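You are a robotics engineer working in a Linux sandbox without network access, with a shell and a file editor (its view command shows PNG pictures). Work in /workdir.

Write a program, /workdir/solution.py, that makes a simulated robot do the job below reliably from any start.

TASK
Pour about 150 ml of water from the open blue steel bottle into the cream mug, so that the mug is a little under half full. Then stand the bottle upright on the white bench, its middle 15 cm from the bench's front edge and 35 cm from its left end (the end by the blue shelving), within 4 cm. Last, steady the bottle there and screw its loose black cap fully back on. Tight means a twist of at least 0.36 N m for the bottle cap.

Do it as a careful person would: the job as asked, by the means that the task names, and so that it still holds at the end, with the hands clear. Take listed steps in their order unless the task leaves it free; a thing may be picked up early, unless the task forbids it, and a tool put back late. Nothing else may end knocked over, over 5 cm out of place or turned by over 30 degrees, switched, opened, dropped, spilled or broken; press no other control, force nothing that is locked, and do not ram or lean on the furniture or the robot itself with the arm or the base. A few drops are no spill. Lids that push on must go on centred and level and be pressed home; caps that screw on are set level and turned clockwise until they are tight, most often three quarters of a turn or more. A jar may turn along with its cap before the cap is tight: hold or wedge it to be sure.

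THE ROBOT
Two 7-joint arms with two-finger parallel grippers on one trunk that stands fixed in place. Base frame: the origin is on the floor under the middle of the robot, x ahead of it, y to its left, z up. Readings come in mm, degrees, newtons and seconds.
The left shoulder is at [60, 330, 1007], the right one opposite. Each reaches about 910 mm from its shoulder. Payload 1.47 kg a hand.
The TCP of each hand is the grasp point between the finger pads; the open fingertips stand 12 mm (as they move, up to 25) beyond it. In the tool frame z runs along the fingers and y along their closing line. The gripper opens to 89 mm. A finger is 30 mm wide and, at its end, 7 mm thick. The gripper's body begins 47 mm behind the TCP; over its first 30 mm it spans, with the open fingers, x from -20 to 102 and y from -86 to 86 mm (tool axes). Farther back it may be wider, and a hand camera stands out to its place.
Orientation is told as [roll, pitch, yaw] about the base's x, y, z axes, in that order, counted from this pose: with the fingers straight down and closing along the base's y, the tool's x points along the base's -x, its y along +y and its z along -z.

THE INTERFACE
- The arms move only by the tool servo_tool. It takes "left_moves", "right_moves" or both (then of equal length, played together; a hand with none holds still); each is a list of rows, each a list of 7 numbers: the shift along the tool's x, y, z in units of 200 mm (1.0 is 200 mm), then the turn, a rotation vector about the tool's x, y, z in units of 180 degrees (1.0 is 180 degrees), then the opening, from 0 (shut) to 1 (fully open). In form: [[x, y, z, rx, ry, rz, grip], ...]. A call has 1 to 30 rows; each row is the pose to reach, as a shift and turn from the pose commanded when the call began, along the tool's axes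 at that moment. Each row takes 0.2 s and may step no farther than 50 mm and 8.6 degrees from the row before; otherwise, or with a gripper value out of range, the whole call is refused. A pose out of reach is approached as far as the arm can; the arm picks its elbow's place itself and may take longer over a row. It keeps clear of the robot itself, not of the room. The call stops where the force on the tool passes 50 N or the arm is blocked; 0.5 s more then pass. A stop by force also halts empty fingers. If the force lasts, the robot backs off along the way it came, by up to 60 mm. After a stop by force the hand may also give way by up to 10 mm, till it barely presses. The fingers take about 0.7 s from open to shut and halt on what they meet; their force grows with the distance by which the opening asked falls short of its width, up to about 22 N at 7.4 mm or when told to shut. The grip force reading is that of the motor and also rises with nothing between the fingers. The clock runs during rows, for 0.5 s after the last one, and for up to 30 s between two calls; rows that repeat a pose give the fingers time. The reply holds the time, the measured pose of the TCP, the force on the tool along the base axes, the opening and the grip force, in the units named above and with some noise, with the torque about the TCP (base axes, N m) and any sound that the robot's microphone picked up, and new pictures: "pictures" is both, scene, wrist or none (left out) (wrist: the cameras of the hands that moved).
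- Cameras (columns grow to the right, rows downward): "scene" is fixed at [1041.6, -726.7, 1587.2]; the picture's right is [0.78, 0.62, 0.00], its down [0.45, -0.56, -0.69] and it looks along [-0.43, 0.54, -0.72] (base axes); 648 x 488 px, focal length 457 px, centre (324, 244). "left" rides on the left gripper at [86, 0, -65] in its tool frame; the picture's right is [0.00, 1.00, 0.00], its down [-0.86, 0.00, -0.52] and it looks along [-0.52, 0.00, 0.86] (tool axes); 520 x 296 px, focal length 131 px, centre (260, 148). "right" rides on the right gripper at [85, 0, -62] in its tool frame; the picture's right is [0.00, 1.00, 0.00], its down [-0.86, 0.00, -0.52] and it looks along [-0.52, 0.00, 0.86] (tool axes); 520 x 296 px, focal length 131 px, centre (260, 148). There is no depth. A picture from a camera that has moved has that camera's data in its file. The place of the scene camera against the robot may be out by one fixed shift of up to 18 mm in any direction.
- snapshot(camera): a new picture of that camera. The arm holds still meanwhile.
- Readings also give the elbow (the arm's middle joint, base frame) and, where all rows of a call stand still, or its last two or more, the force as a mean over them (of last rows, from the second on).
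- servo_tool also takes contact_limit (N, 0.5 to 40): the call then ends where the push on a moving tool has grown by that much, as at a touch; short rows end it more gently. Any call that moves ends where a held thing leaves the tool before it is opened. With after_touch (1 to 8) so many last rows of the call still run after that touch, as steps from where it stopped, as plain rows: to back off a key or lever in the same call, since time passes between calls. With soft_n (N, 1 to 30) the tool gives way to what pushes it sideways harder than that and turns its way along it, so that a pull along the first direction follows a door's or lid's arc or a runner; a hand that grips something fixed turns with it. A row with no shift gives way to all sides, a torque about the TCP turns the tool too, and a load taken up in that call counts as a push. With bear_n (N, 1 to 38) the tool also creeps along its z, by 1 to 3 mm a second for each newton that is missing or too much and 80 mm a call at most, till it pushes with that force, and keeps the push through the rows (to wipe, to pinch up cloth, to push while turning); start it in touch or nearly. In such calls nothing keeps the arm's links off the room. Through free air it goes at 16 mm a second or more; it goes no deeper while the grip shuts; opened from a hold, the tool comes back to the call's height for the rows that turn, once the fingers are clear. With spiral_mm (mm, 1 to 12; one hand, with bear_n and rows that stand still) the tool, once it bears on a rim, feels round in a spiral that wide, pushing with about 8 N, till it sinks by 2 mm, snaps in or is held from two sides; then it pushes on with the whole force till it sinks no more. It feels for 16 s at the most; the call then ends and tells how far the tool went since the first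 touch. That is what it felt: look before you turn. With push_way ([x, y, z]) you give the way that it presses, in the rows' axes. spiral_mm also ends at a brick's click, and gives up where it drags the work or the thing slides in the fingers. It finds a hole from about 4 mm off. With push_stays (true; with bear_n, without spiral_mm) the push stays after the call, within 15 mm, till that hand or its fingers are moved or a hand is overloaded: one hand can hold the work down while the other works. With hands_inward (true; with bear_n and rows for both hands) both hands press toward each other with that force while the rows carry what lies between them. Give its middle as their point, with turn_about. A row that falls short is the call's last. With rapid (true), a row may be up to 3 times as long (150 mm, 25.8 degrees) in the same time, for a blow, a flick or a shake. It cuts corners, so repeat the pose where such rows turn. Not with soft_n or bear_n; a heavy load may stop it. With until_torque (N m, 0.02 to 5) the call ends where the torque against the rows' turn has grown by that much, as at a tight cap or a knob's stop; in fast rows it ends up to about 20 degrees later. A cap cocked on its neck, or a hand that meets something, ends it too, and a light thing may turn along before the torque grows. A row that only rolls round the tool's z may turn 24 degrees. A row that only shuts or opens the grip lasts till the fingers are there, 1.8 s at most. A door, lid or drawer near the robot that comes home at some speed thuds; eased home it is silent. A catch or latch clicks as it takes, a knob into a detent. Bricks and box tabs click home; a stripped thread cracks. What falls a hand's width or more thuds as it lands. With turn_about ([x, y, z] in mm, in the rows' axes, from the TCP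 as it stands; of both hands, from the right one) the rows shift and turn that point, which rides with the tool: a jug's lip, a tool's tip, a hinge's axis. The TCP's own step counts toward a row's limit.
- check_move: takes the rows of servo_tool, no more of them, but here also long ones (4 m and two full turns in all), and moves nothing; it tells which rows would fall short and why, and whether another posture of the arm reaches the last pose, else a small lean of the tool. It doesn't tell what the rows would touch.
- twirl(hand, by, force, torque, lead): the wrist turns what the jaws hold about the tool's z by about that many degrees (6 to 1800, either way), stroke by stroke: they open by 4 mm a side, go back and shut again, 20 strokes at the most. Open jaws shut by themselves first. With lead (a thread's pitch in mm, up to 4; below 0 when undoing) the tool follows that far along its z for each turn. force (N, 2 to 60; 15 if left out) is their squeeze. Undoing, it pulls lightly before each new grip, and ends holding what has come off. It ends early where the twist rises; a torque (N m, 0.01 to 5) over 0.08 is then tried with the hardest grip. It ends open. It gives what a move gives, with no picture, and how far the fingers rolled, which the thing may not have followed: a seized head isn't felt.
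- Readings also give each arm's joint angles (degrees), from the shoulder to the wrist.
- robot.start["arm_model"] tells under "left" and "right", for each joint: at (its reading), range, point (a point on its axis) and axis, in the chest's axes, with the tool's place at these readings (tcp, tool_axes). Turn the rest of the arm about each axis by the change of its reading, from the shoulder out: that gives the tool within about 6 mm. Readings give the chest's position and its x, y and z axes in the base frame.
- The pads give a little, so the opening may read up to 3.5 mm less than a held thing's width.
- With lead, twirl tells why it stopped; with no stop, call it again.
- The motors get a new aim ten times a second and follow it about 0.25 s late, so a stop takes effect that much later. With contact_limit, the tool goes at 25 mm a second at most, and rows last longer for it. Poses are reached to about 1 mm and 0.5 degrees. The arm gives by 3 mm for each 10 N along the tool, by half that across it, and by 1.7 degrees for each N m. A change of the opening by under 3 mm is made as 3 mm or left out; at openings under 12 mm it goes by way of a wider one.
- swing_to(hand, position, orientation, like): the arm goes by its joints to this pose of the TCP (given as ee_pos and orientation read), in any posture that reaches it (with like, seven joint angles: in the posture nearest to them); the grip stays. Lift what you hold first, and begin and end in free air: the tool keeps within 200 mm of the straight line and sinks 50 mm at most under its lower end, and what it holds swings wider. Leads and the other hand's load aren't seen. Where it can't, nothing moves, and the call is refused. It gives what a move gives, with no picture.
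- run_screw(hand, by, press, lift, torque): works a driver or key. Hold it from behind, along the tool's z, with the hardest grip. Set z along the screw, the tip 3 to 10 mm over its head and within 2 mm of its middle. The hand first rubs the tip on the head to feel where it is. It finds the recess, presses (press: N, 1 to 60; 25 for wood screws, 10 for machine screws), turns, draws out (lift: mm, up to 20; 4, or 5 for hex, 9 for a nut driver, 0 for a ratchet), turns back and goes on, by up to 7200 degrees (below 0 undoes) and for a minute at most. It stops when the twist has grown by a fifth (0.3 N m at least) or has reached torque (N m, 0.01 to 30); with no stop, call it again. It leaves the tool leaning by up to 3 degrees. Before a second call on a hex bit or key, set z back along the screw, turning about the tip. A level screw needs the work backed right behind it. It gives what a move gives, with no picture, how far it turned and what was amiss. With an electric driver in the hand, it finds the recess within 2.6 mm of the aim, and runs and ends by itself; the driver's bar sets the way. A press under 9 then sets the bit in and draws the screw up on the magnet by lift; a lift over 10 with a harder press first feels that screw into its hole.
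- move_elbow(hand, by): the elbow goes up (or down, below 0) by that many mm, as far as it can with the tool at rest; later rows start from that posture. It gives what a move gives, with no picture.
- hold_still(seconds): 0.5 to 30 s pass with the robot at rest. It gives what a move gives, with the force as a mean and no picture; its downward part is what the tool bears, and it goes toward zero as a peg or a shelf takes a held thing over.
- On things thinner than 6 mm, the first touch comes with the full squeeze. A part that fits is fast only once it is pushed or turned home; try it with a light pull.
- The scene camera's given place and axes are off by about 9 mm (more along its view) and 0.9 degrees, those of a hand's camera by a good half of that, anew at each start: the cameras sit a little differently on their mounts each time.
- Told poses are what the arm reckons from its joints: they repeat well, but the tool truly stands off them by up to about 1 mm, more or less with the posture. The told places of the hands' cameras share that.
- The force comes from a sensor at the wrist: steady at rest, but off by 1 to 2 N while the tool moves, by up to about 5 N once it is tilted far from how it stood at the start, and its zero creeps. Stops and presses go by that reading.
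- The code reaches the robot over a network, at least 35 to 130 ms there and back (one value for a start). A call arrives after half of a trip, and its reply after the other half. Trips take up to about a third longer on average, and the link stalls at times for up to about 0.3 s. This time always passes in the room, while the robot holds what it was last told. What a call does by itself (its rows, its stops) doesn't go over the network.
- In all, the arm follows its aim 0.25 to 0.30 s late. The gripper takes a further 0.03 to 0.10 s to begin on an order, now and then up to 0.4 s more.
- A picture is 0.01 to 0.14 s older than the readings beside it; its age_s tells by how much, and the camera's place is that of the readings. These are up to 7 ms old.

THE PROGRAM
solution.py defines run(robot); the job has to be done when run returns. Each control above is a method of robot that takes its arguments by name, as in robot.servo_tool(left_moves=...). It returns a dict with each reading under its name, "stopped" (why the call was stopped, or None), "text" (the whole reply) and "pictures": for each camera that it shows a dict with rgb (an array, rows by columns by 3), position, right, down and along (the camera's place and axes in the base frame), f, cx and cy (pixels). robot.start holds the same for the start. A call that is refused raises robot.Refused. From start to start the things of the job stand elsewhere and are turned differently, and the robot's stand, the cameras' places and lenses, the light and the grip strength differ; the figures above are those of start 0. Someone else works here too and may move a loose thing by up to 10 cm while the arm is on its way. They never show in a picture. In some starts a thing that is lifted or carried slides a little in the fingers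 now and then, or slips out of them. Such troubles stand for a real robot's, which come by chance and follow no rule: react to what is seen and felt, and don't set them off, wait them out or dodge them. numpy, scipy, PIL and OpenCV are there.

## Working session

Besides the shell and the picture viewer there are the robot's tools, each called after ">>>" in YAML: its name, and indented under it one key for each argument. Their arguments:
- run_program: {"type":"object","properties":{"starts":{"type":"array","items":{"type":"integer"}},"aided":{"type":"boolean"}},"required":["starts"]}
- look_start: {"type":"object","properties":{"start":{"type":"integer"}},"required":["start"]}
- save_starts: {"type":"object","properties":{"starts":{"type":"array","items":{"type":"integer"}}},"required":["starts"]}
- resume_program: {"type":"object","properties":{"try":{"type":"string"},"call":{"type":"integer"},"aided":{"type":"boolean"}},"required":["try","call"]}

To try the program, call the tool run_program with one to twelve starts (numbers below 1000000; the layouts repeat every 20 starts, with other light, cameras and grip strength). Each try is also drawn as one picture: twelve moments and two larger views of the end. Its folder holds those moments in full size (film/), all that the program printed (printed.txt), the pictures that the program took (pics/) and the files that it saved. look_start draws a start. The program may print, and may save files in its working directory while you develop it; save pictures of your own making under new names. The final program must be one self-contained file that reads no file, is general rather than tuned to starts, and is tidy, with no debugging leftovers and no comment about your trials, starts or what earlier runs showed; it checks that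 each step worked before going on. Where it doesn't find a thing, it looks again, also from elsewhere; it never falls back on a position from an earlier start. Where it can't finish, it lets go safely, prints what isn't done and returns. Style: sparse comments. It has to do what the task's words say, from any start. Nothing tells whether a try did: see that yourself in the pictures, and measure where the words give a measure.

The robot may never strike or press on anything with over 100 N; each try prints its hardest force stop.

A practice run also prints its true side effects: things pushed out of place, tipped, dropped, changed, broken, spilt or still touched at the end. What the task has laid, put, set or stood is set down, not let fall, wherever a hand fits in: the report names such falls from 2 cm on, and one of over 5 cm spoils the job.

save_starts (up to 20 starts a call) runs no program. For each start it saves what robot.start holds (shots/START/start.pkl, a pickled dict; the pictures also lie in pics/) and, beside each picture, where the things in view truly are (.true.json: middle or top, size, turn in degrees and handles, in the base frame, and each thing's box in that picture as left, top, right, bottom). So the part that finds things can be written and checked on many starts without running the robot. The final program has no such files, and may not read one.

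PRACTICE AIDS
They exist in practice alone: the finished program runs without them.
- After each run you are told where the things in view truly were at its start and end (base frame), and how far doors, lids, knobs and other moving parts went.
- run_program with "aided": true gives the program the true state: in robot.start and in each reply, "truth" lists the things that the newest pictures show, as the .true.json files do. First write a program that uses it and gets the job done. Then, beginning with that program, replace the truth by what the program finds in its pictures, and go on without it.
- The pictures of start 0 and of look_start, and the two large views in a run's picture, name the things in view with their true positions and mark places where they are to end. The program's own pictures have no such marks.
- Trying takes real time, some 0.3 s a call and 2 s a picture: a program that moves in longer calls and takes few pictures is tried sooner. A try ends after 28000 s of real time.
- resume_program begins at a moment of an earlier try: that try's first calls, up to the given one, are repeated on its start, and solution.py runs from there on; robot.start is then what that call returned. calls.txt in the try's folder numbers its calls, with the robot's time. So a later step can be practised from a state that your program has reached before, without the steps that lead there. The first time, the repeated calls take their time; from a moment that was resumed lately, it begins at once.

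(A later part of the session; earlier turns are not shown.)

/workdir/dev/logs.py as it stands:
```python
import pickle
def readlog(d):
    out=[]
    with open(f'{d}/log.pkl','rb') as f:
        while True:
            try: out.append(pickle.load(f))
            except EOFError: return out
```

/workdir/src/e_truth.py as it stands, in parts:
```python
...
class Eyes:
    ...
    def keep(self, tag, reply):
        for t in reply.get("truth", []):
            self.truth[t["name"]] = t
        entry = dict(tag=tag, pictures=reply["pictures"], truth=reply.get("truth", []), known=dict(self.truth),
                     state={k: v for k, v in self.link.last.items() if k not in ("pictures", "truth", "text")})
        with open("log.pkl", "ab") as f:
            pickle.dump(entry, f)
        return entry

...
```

```bash
cd /workdir/runs; cat 014_start230/notes.txt | cut -c1-150 | head -22; grep -n "" 014_start230/trace.txt | sed -n '54,66p;118,140p' | cut -c1-200; for d in 01[124]_start*; do cat $d/printed.txt $d/notes.txt 2>/dev/null | grep -h "MOVED" ; done; grep -h "sound\|heard" 014*/trace.txt | cut -c1-50,200-400 | head
```

```text
tour left 5
tour right 5
survey 42.4 [638. -61. 760.] [ 644. -201.  760.] [570. 150. 760.]
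   costs [('left', 0.47), ('right', 0.84)]
take left 0.5 -4.1 [   4.9    7.8   48.6  121.5 -121.    61.4  132.5]
weight 488.0 [4.87, 4.93, 5.1] 0.1
   in hand bottle [-11.9  -0.3  -0.2] tilt 0 gap 75.1
to mug 0.2 1.0 -4.3 [654.5 -63.2 913.4]
   in hand bottle [-51.2   0.6   2.2] tilt 0 gap 75.7
   in hand bottle [-51.5   0.4   2.5] tilt 40 gap 75.1
   in hand bottle [-52.1  -0.2   2. ] tilt 71 gap 75.1
   in hand bottle [-51.5   0.2   0.9] tilt 78 gap 74.9
poured 154.0 fill 331.5 prior 334.8 rate 38.9 139.7
   in hand bottle [-53.    1.5  -4.8] tilt 4 gap 73.3
to spot 0.1 37.3 [652.9 254.1 954.5]
   in hand bottle [-55.7   0.8  -3.2] tilt 2 gap 73.3
down [0.3 0.2 0.5] 149.5
   costs [('left', 0.79)]
cap left 0.3 [ 20.8 -13.8  -1.1 109.6  -0.3  84.2 119.7]
   in hand cap [-0.4 -0.2 17.7] tilt 0 gap 45.5
   in hand cap [-1.   0.1 18.1] tilt 0 gap 45.5
steady 0.5 14.3 [  26.9   33.1   40.    92.4 -128.6   62.4  120.7]
54:servo_tool {} 68.4 ('l', [638.7, -60.2, 877.8], [0.5, -0.1, -0.1], 88.9) ('r', [360.3, -449.3, 1176.9], [-0.1, 0.2, -0.1], 88.9)  
55:hold_still {'seconds': 0.5} 69.5 ('l', [638.5, -60.3, 878.1], [0.4, -0.2, -0.1], 88.9) ('r', [360.3, -449.4, 1176.9], [0.0, 0.2, -0.1], 88.9)  
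56:snapshot {'camera': 'left'} None ('l', None, None, None) ('r', None, None, None)  
57:servo_tool {} 70.7 ('l', [638.0, -61.0, 878.4], [0.2, -0.5, -0.1], 75.1) ('r', [360.3, -449.4, 1176.9], [0.0, 0.3, -0.1], 88.9)  
58:servo_tool {} 71.9 ('l', [637.7, -60.7, 889.7], [0.2, -0.3, -4.9], 75.1) ('r', [360.4, -449.4, 1176.9], [-0.1, 0.2, 0.0], 88.9)  
59:hold_still {'seconds': 0.5} 73.0 ('l', [637.8, -60.7, 889.6], [0.3, -0.3, -4.8], 75.1) ('r', [360.4, -449.3, 1176.9], [0.0, 0.2, -0.1], 88.9)  
60:servo_tool {} 74.1 ('l', [637.7, -60.5, 897.8], [0.4, -0.3, -5.0], 75.1) ('r', [360.4, -449.4, 1176.9], [0.0, 0.2, -0.1], 88.9)  
61:hold_still {'seconds': 0.5} 75.1 ('l', [637.7, -60.6, 897.8], [0.2, -0.3, -5.0], 75.1) ('r', [360.4, -449.4, 1176.9], [0.0, 0.2, 0.0], 88.9)  
62:servo_tool {} 76.1 ('l', [638.1, -60.3, 905.6], [0.4, -0.4, -5.2], 75.1) ('r', [360.4, -449.4, 1176.9], [-0.1, 0.2, 0.0], 88.9)  
63:hold_still {'seconds': 0.5} 77.3 ('l', [638.2, -60.3, 905.9], [0.2, -0.4, -5.0], 75.1) ('r', [360.4, -449.4, 1176.9], [0.0, 0.2, -0.1], 88.9)  
64:snapshot {'camera': 'left'} None ('l', None, None, None) ('r', None, None, None)  
65:servo_tool {} 78.3 ('l', [638.8, -59.8, 913.2], [0.7, -0.3, -4.6], 75.1) ('r', [360.4, -449.4, 1176.9], [0.1, 0.2, 0.0], 88.9)  
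66:servo_tool {} 79.3 ('l', [654.5, -62.4, 913.0], [0.6, -0.2, -4.8], 75.1) ('r', [360.5, -449.4, 1176.9], [0.0, 0.2, 0.0], 88.9)  
118:servo_tool {} 129.5 ('l', [646.8, -130.4, 942.3], [0.7, -0.2, -3.1], 74.9) ('r', [360.6, -449.4, 1176.7], [-0.3, 0.3, -0.1], 88.9)  
119:hold_still {'seconds': 0.5} 130.6 ('l', [647.1, -130.2, 941.7], [0.6, 0.1, -3.4], 74.9) ('r', [360.7, -449.4, 1176.7], [-0.3, 0.3, -0.1], 88.9)  
120:servo_tool {} 131.4 ('l', [646.9, -132.0, 942.2], [0.2, -0.4, -3.0], 74.9) ('r', [360.7, -449.4, 1176.7], [-0.4, 0.2, 0.0], 88.9)  
121:hold_still {'seconds': 0.5} 132.4 ('l', [647.6, -131.1, 941.9], [0.5, -0.1, -3.0], 74.9) ('r', [360.7, -449.4, 1176.7], [-0.3, 0.3, 0.0], 88.9)  
122:servo_tool {} 133.2 ('l', [645.8, -131.0, 941.2], [0.5, 0.0, -3.2], 74.9) ('r', [360.7, -449.4, 1176.7], [-0.3, 0.2, 0.0], 88.9)  
123:hold_still {'seconds': 0.5} 134.3 ('l', [646.1, -130.9, 941.4], [0.6, -0.2, -3.3], 74.9) ('r', [360.7, -449.4, 1176.7], [-0.3, 0.3, -0.1], 88.9)  
124:servo_tool {} 135.1 ('l', [647.9, -131.3, 942.2], [0.6, -0.2, -3.4], 74.9) ('r', [360.7, -449.4, 1176.7], [-0.3, 0.2, -0.1], 88.9)  
125:servo_tool {} 139.7 ('l', [652.0, -62.1, 954.0], [0.5, 0.0, -3.4], 73.3) ('r', [360.7, -449.4, 1176.7], [-0.3, 0.1, 0.1], 88.9)  
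126:snapshot {'camera': 'left'} None ('l', None, None, None) ('r', None, None, None)  
127:servo_tool {} 140.6 ('l', [651.5, -61.3, 954.3], [0.4, -0.1, -3.3], 73.3) ('r', [360.7, -449.4, 1176.7], [-0.3, 0.1, 0.0], 88.9)  
128:servo_tool {} 145.4 ('l', [653.1, 254.6, 953.7], [0.5, -0.6, -3.6], 73.3) ('r', [360.7, -449.4, 1176.7], [-0.2, 0.3, 0.1], 88.9)  
129:snapshot {'camera': 'left'} None ('l', None, None, None) ('r', None, None, None)  
130:servo_tool {} 146.5 ('l', [651.9, 252.0, 942.4], [0.6, -0.4, -3.4], 73.3) ('r', [360.7, -449.4, 1176.7], [-0.1, 0.3, 0.1], 88.9)  
131:servo_tool {'contact_limit': 3} 149.5 ('l', [652.4, 252.8, 922.7], [0.7, -0.4, -0.7], 73.3) ('r', [360.6, -449.4, 1176.7], [-0.1, 0.2, 0.0], 88.9) stopped in row 12 (left hand): the force on the t
132:servo_tool {} 150.7 ('l', [652.4, 252.8, 922.7], [0.5, -0.4, -0.3], 88.9) ('r', [360.6, -449.4, 1176.7], [-0.2, 0.3, 0.0], 88.9)  
133:servo_tool {} 152.9 ('l', [584.5, 200.9, 922.6], [0.4, -0.3, -0.3], 88.9) ('r', [360.6, -449.4, 1176.7], [-0.2, 0.3, 0.0], 88.9)  
134:snapshot {'camera': 'left'} None ('l', None, None, None) ('r', None, None, None)  
135:servo_tool {} 155.2 ('l', [584.3, 201.4, 1100.4], [0.7, -0.5, -0.2], 88.9) ('r', [360.7, -449.4, 1176.7], [-0.1, 0.2, 0.1], 88.9)  
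136:servo_tool {} 157.2 ('l', [584.3, 201.2, 1100.4], [0.3, -0.5, -0.4], 66.8) ('r', [360.6, -449.4, 1176.7], [-0.3, 0.2, 0.1], 88.9)  
137:swing_to {'hand': 'left'} 158.6 ('l', [535.7, 279.4, 1082.2], [0.6, -0.4, -0.4], 66.8) ('r', [360.7, -449.4, 1176.7], [0.0, 0.2, 0.1], 88.9)  
138:swing_to {'hand': 'left'} 160.1 ('l', [478.8, 269.0, 1064.9], [0.6, -0.3, -0.2], 66.8) ('r', [360.6, -449.3, 1176.7], [0.0, 0.3, 0.1], 88.9)  
139:swing_to {'hand': 'left'} 161.5 ('l', [442.3, 195.4, 1100.2], [0.5, -0.4, -0.1], 66.8) ('r', [360.5, -449.3, 1176.8], [-0.2, 0.3, 0.0], 88.9)  
140:servo_tool {} 162.3 ('l', [442.7, 194.9, 1100.4], [0.6, -0.1, 0.0], 66.8) ('r', [360.6, -449.4, 1176.7], [-0.2, 0.2, 0.1], 88.9)  
```

```bash
cd /workdir/dev; cat >> logs.py <<'E'
import glob,numpy as np,cv2
def runs(pat='0*'):
    return sorted(d[:-8] for d in glob.glob(f'/workdir/runs/{pat}_start*/log.pkl'))
def sheet(ims,cols,scale=1.0,out='/tmp/v.png'):
    h=max(i.shape[0] for i in ims); w=max(i.shape[1] for i in ims)
    rows=(len(ims)+cols-1)//cols; S=np.zeros((rows*h,cols*w,3),np.uint8)
    for k,i in enumerate(ims): S[k//cols*h:k//cols*h+i.shape[0],k%cols*w:k%cols*w+i.shape[1]]=i
    cv2.imwrite(out,cv2.resize(S[...,::-1],None,fx=scale,fy=scale,interpolation=cv2.INTER_CUBIC if scale>1 else cv2.INTER_AREA))
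E
python3 - <<'E'
from logs import *
L=readlog('../runs/014_start15'); ims=[]
for e in L:
    for c,p in e['pictures'].items():
        if c!='scene':
            im=p['rgb'].copy(); cv2.putText(im,e['tag']+' '+c,(5,15),0,.5,(255,0,0),1); ims.append(im)
print(len(ims)); sheet(ims[2:22],4,0.9); sheet(ims[22:],4,0.9,'/tmp/w.png')
E
```

```text
44
```

View /tmp/v.png

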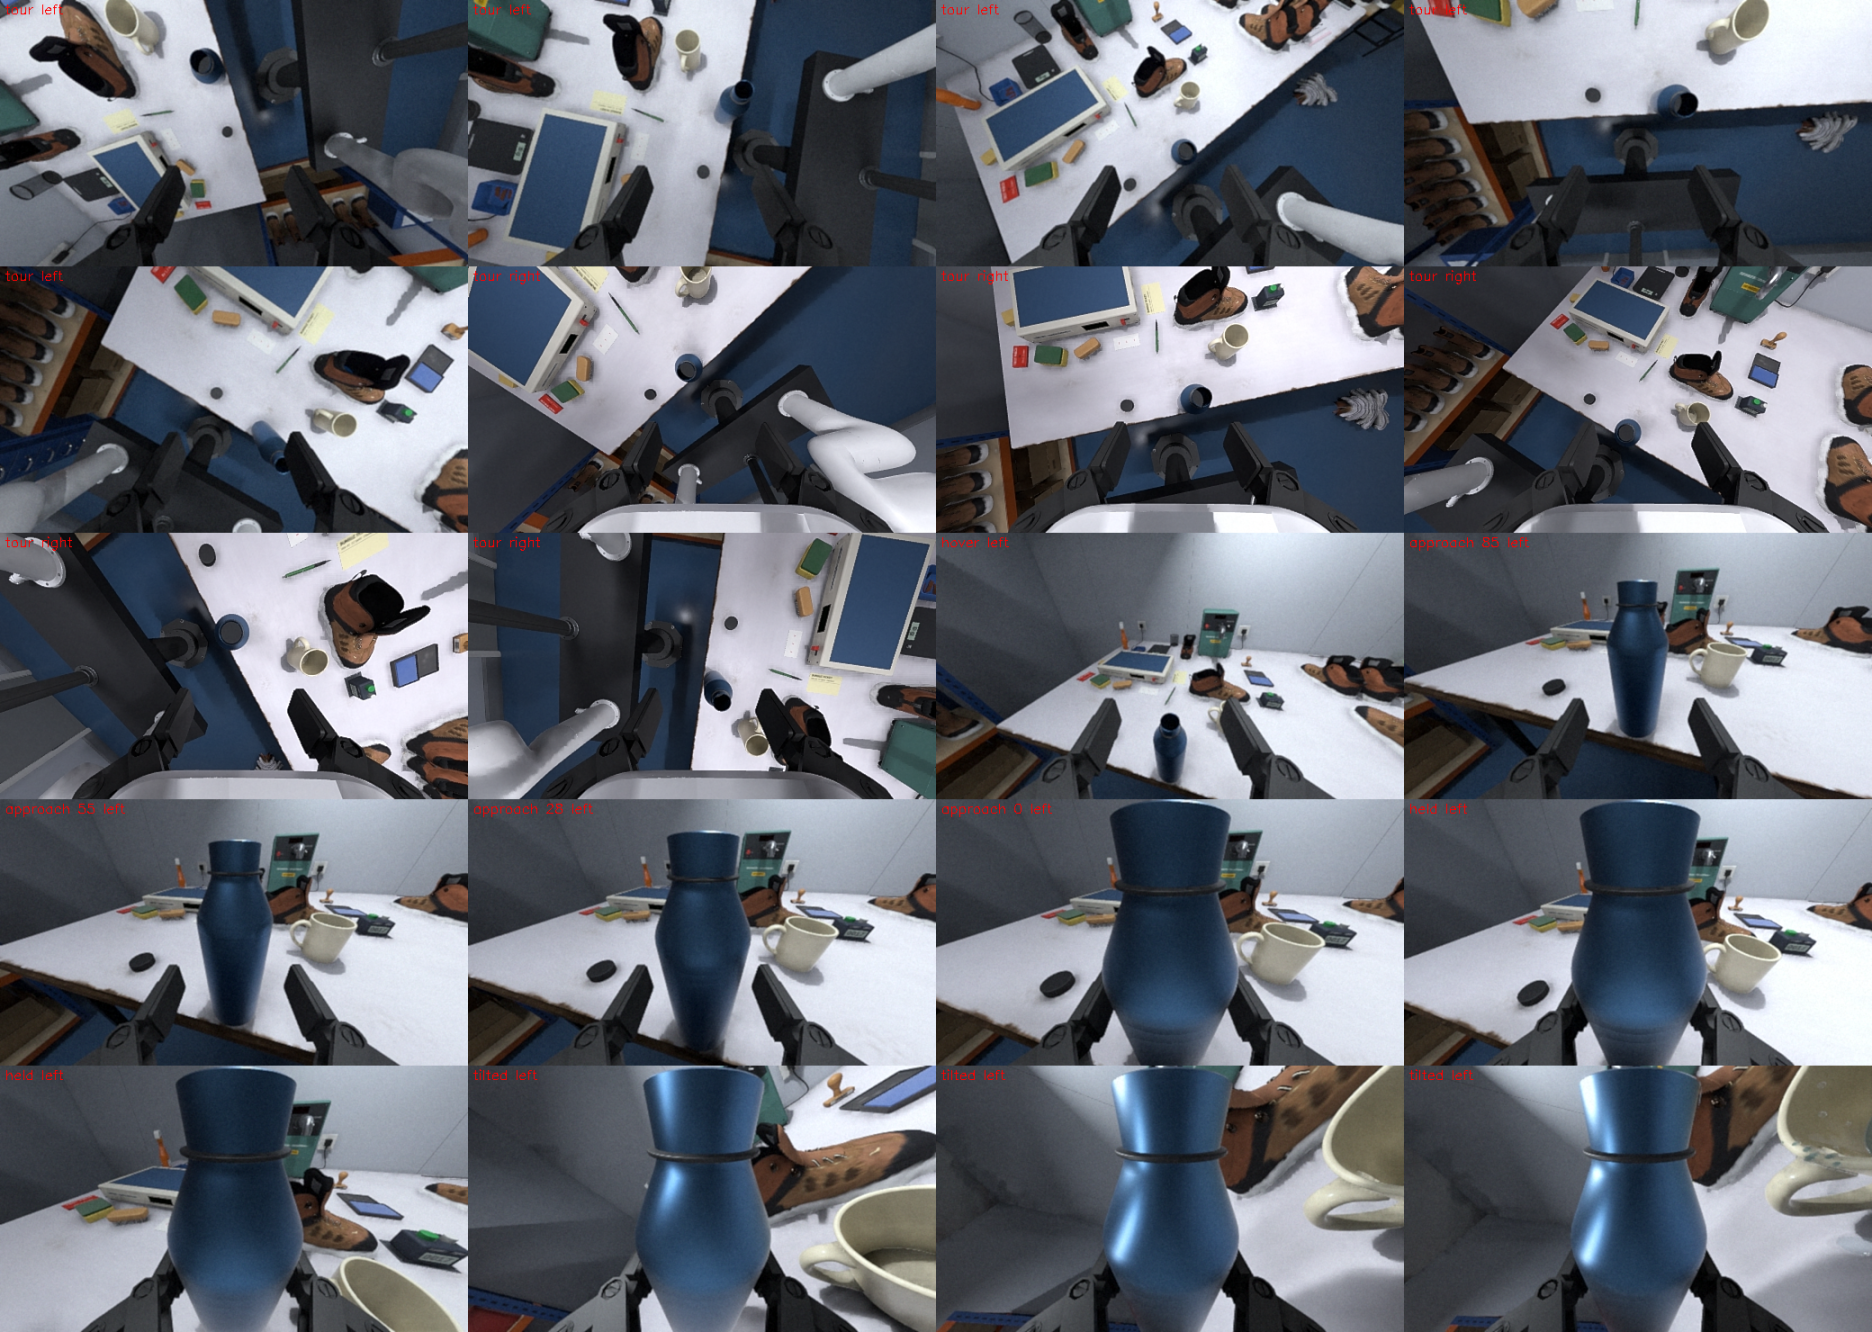

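View /tmp/w.png

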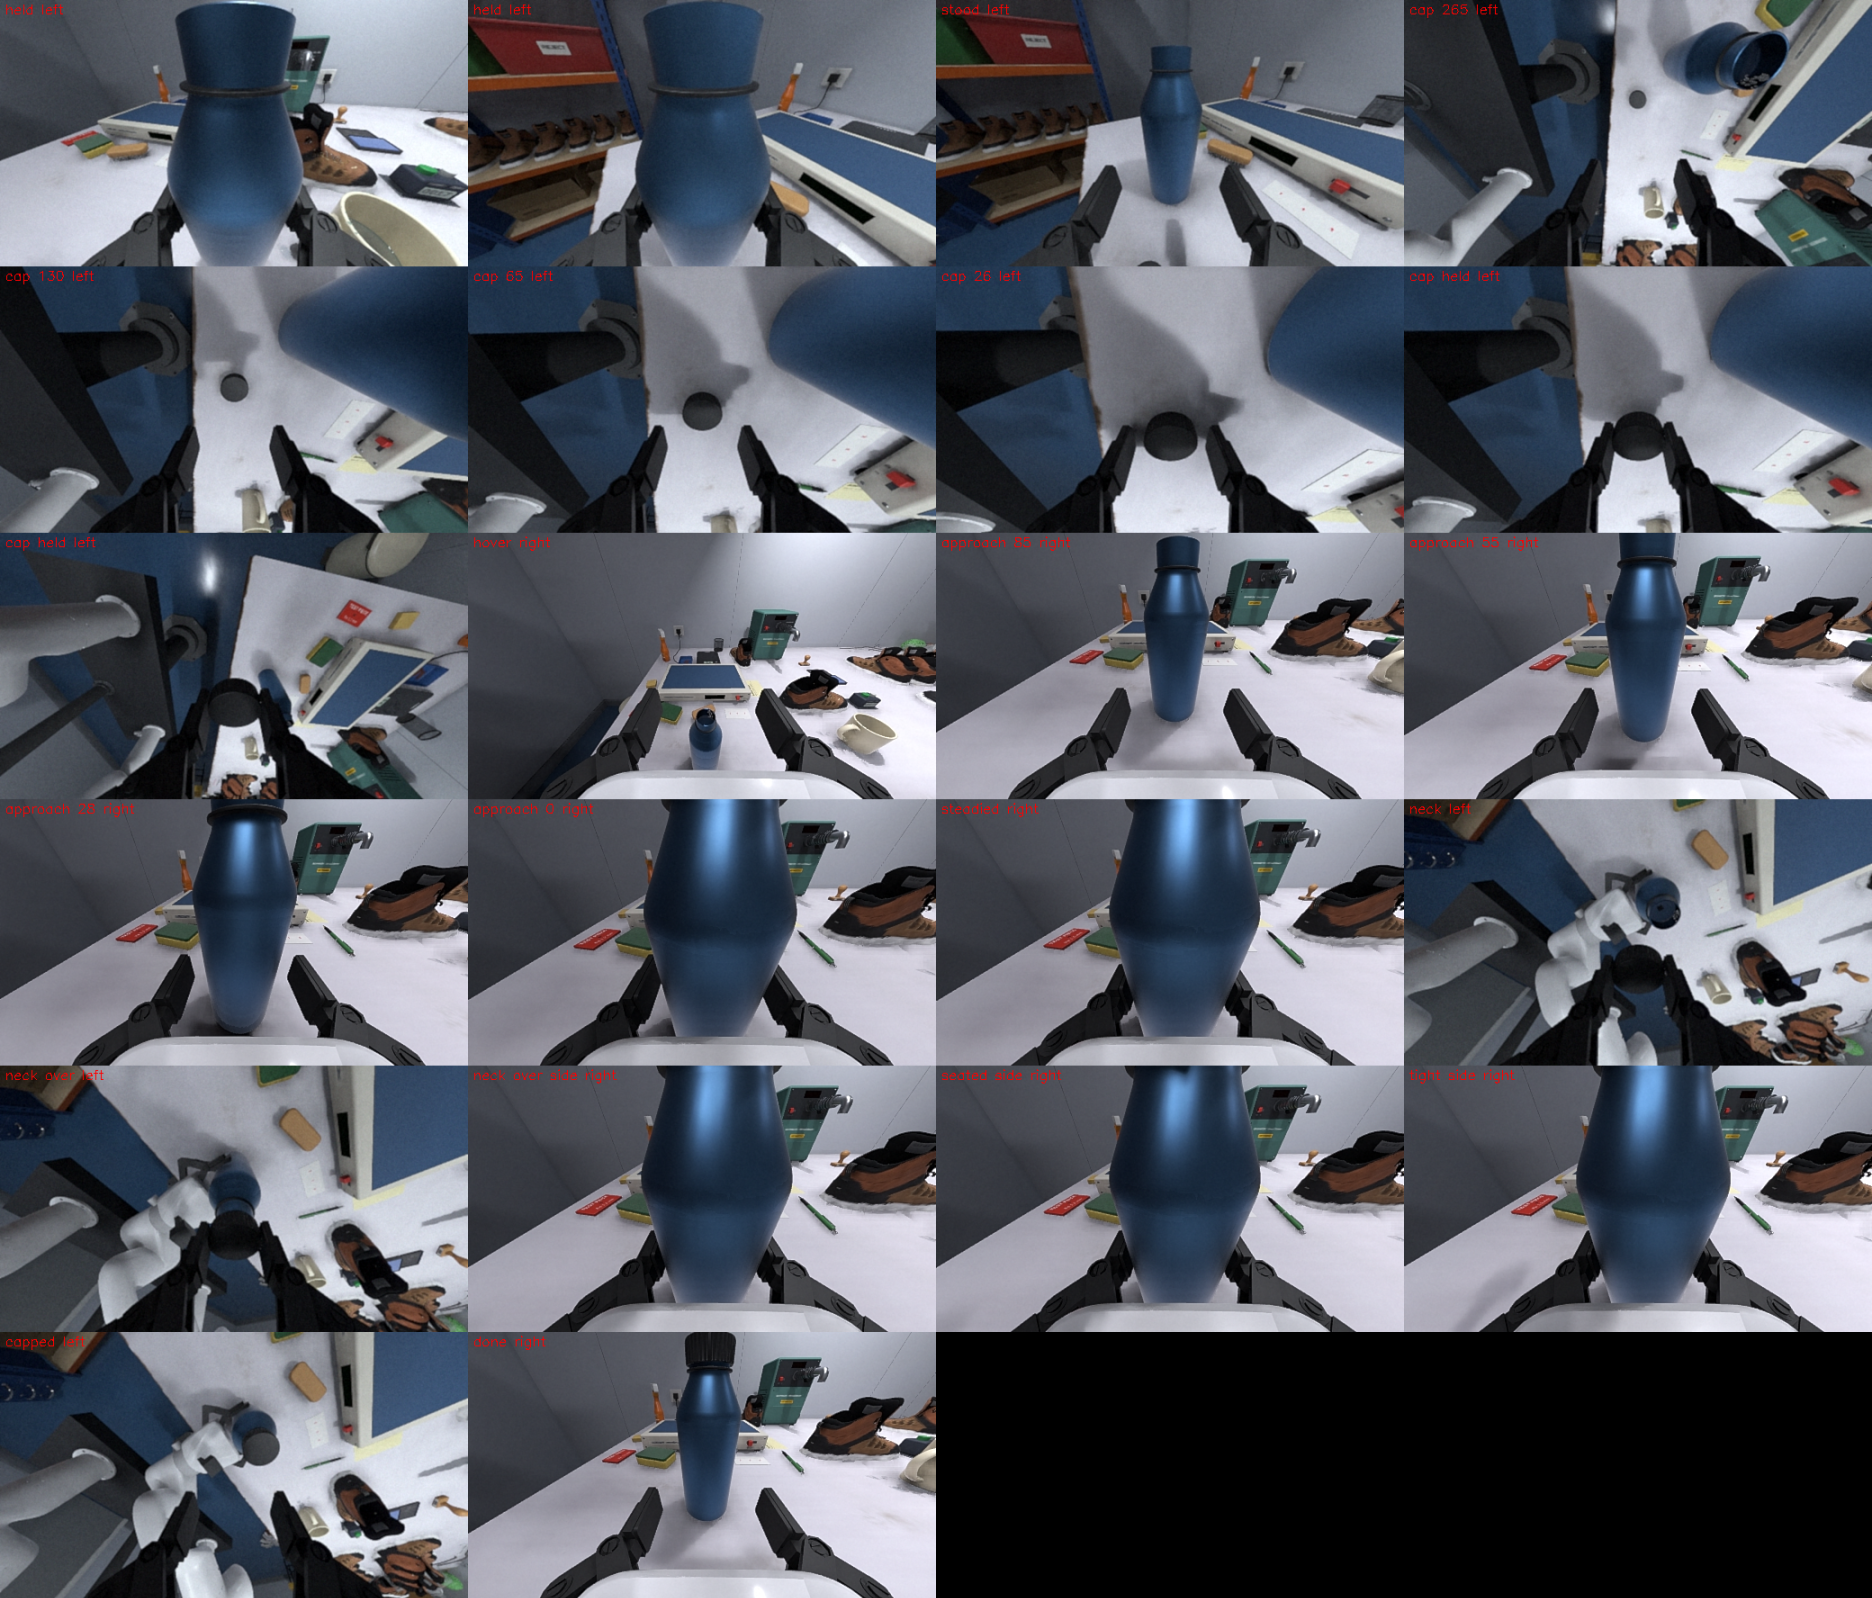

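```bash
cd /workdir; ls; ls src dev runs; wc -l src/*.py; cat src/a_geom.py
```

```text
dev
pics
runs
shots
solution.py
src
start0
dev:
base.py
dbg.py
e1.py
e2.py
e3.py
e4.py
e5.py
e6.py
e7.py
e8.py
fake.py
fk.sh
lay.py
logs.py
mk.sh
pl1.py
pl2.py
t1.py
t2.py
t3.py
t4.py
t5.py
x1.py
xarm.py

runs:
002_start16
003_start0
004_start0
005_start0
006_start0
007_start0
008_start0
009_start0
010_start0
011_start0
011_start1
012_start10
012_start11
012_start12
012_start13
012_start2
012_start3
012_start4
012_start5
012_start6
012_start7
012_start8
012_start9
013_start3
014_start112
014_start14
014_start15
014_start16
014_start17
014_start18
014_start19
014_start23
014_start230
014_start336
014_start45
014_start67

src:
a_geom.py
b_plan.py
c_arm.py
d_water.py
e_truth.py
f_job.py
mk.sh
mkx.sh
z_dev.py
  207 src/a_geom.py
  146 src/b_plan.py
  107 src/c_arm.py
   73 src/d_water.py
   45 src/e_truth.py
  457 src/f_job.py
   12 src/z_dev.py
 1047 total
"""Pour 150 ml from the bottle into the mug, stand the bottle on its spot and screw its cap on.

Lengths are in mm, angles in degrees, volumes in ml, positions in the robot's base frame.
"""
import contextlib
import itertools
import math
import warnings

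import cv2
import numpy as np
from scipy.optimize import least_squares
from scipy.spatial.transform import Rotation

POUR_ML = 150.0
SPOT = (150.0, 350.0)           # from the bench's front edge and from its left end
BENCH_Z = 760.0
BOTTLE_R, BOTTLE_H, LIP_R = 38.0, 213.0, 18.5
MUG_R, MUG_H, HANDLE_R = 39.0, 95.0, 78.0
CAP_R, CAP_H = 23.0, 18.0
FULL_GAP = 89.0
HOVER_Z = 1100.0
CARRY_LOW, CARRY_HIGH = 35.0, 130.0

HANDS = ("left", "right")
X, Y, UP = np.eye(3)
FINGERS_DOWN = np.diag([-1.0, 1.0, -1.0])


class Setback(Exception):
    """A step did not work out."""


# ---------------------------------------------------------------- geometry

def rotvec(v):
    return Rotation.from_rotvec(v).as_matrix()


def logrot(R):
    return Rotation.from_matrix(R).as_rotvec()


def turn(axis, deg):
    return rotvec(np.radians(deg)[..., None] * axis)


def unit(v):
    return v / np.linalg.norm(v, axis=-1, keepdims=True)


def apply(R, v):
    return (R @ np.asarray(v, float)[..., None])[..., 0]


def heading(deg):
    return apply(turn(UP, deg), X)


def bearing(v):
    return np.degrees(np.arctan2(v[..., 1], v[..., 0]))


def wrap(deg):
    return (deg + 180.0) % 360.0 - 180.0


def at_height(p, z):
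    p = np.array(p, float)
    p[..., 2] = z
    return p


def apart(a, b):
    return float(np.hypot(a[0] - b[0], a[1] - b[1]))


def ring(radius, z, count):
    return radius * heading(np.arange(count) * 360.0 / count) + z * UP


def from_rpy(rpy):
    return Rotation.from_euler("xyz", rpy, degrees=True).as_matrix() @ FINGERS_DOWN


def to_rpy(R):
    with warnings.catch_warnings():
        warnings.simplefilter("ignore")
        return Rotation.from_matrix(R @ FINGERS_DOWN).as_euler("xyz", degrees=True).tolist()


def tool_axes(yaw, dip=90.0):
    """Fingers pointing along the heading yaw and dip degrees below the level."""
    return turn(UP, yaw) @ turn(Y, dip - 90.0) @ FINGERS_DOWN


class Kinematics:
    """One arm's joints; works on many postures at once."""

    def __init__(self, model, chest):
        self.at = np.array(model["at"], float)
        self.axis = unit(np.array(model["axis"], float))
        self.point = np.array(model["point"], float) + chest
        self.low, self.high = np.array(model["range"], float).T
        self.tcp = np.array(model["tcp"], float) + chest
        self.axes = Rotation.from_matrix(np.array(model["tool_axes"], float).T).as_matrix()
        self.cross = np.cross(np.eye(3), self.axis[:, None])

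    def forward(self, q):
        d = np.radians(q - self.at)[..., None, None]
        steps = np.eye(3) + np.sin(d) * self.cross + (1 - np.cos(d)) * (self.cross @ self.cross)
        R, t = np.eye(3), np.zeros((len(q), 3))
        joints, axes = np.empty((2, len(q), 7, 3))
        for i in range(7):
            joints[:, i] = R @ self.point[i] + t
            axes[:, i] = R @ self.axis[i]
            R = R @ steps[:, i]
            t = joints[:, i] - R @ self.point[i]
        return R @ self.tcp + t, R @ self.axes, joints, axes

    def solve(self, q, p, R, rounds):
        """Least joint motion toward the poses, as the robot does it; also what is left to go."""
        for i in range(rounds + 1):
            tp, tR, joints, axes = self.forward(q)
            error = np.c_[(p - tp) / 300, logrot(R @ tR.swapaxes(1, 2))]
            size = np.linalg.norm(error, axis=1)
            if i == rounds:
                return q, size * 300
            J = np.concatenate([np.cross(axes, tp[:, None] - joints) / 300, axes], axis=2)
            error *= np.minimum(1, 0.5 / (size + 1e-9))[:, None]
            gram = J.swapaxes(1, 2) @ J + 1e-3 * np.eye(6)
            q = q + np.degrees(J @ np.linalg.solve(gram, error[..., None]))[..., 0]

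    def links(self, q):
        """The tool's pose, and balls (x, y, z, radius) that cover the arm: upper arm, elbow, wrist and the rest."""
        p, R, joints, axes = self.forward(q)
        shoulder, elbow, wrist, back = joints[:, 1], joints[:, 3], joints[:, 5], joints[:, 6]
        along = unit(p - back)
        forearm = axes[:, 4] * np.sum((elbow - wrist) * axes[:, 4], axis=1)[:, None]
        balls = [((shoulder + elbow) / 2, 70), (elbow, 72), (wrist, 60), (back - 95 * along, 56),
                 (back - 45 * along, 50), (back + 5 * along, 44)]
        balls += [(wrist + share * forearm, 58) for share in (0.2, 0.4, 0.6, 0.8)]
        return p, R, np.stack([np.c_[c, np.full(len(q), r)] for c, r in balls], axis=1)


def hand_balls(gap):
    """Balls that cover the gripper and its camera, in the tool frame; the fingers come first."""
    tip = 12 + 0.25 * (FULL_GAP - gap)
    sides = [(8, gap / 2 + 4, tip - 8, 8), (-8, gap / 2 + 4, tip - 8, 8), (0, gap / 2 + 7, -14, 16),
             (0, gap / 2 + 14, -38, 18), (0, gap / 4 + 43, -62, 22), (0, 30, -95, 38)]
    middle = [(86, 0, -65, 19), (62, 0, -85, 24), (70, 0, -110, 24), (-52, 0, -95, 26), (0, 0, -125, 44)]
    return np.array([(x, s * y, z, r) for x, y, z, r in sides for s in (1, -1)] + middle, float)


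def carried(balls, p, R):
    centres = balls[:, :3] @ R.swapaxes(-1, -2) + p[..., None, :]
    return np.concatenate([centres, np.broadcast_to(balls[:, 3:], centres.shape[:-1] + (1,))], axis=-1)


class Bench:
    """The bench's frame: u runs in from the front edge, v along it from the left end."""

    def __init__(self, corner, yaw):
        self.corner, self.yaw = at_height(corner, BENCH_Z), yaw
        self.u, self.v = heading(yaw), heading(yaw - 90.0)

    def point(self, u, v):
        return self.corner + np.multiply.outer(u, self.u) + np.multiply.outer(v, self.v)

    def coords(self, p):
        return (p - self.corner) @ self.u, (p - self.corner) @ self.v


class Room:
    """What a motion must keep clear of. Behind the bench's free front strip, clutter is assumed."""
    CLUTTER = ((255, 150, 40), (360, 0, 70), (285, 660, 160), (500, 0, 450), (0, 1280, 300))
    ROBOT = (((60, 330), 65, 300), ((60, -330), 65, 300), ((-40, 0), 45, 900))

    def __init__(self, bench, posts, balls):
        self.bench, self.posts, self.balls = bench, [*posts, *self.ROBOT], balls

    def clearance(self, balls):
        c, radius = balls[..., :3], balls[..., 3]
        x, y, z = c[..., 0], c[..., 1], c[..., 2] - BENCH_Z

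        def gap(*beyond):
            return np.sqrt(sum(np.maximum(b, 0) ** 2 for b in beyond))

        gaps = [gap(x - 165, np.abs(y) - 455, z + 15), gap(x + 250)]
        gaps += [gap(np.hypot(x - p[0], y - p[1]) - r, z - height) for p, r, height in self.posts]
        if self.bench is None:
            gaps.append(gap(z - BOTTLE_H))
        else:
            u, v = self.bench.coords(c)
            gaps += [gap(-u, -v, z), gap(v + 330)]
            gaps += [gap(u0 - u, v0 - v, z - height) for u0, v0, height in self.CLUTTER]
        others = c @ (-2 * self.balls[:, :3].T) + np.sum(self.balls[:, :3] ** 2, axis=1)
        others = np.sqrt((others + np.sum(c * c, axis=-1, keepdims=True)).clip(0)) - self.balls[:, 3]
        return (np.minimum(np.min(gaps, axis=0), others.min(axis=-1)) - radius).min(axis=-1)


def posts_of(name, p):
    """A thing as upright cylinders: place, radius, height."""
    shapes = {"bottle": ((BOTTLE_R, 175), (22, BOTTLE_H + 6)), "cap": ((CAP_R, CAP_H),),
              "mug": ((MUG_R, MUG_H), (HANDLE_R, MUG_H - 10))}
    return [(p, r, height) for r, height in shapes[name]]
```

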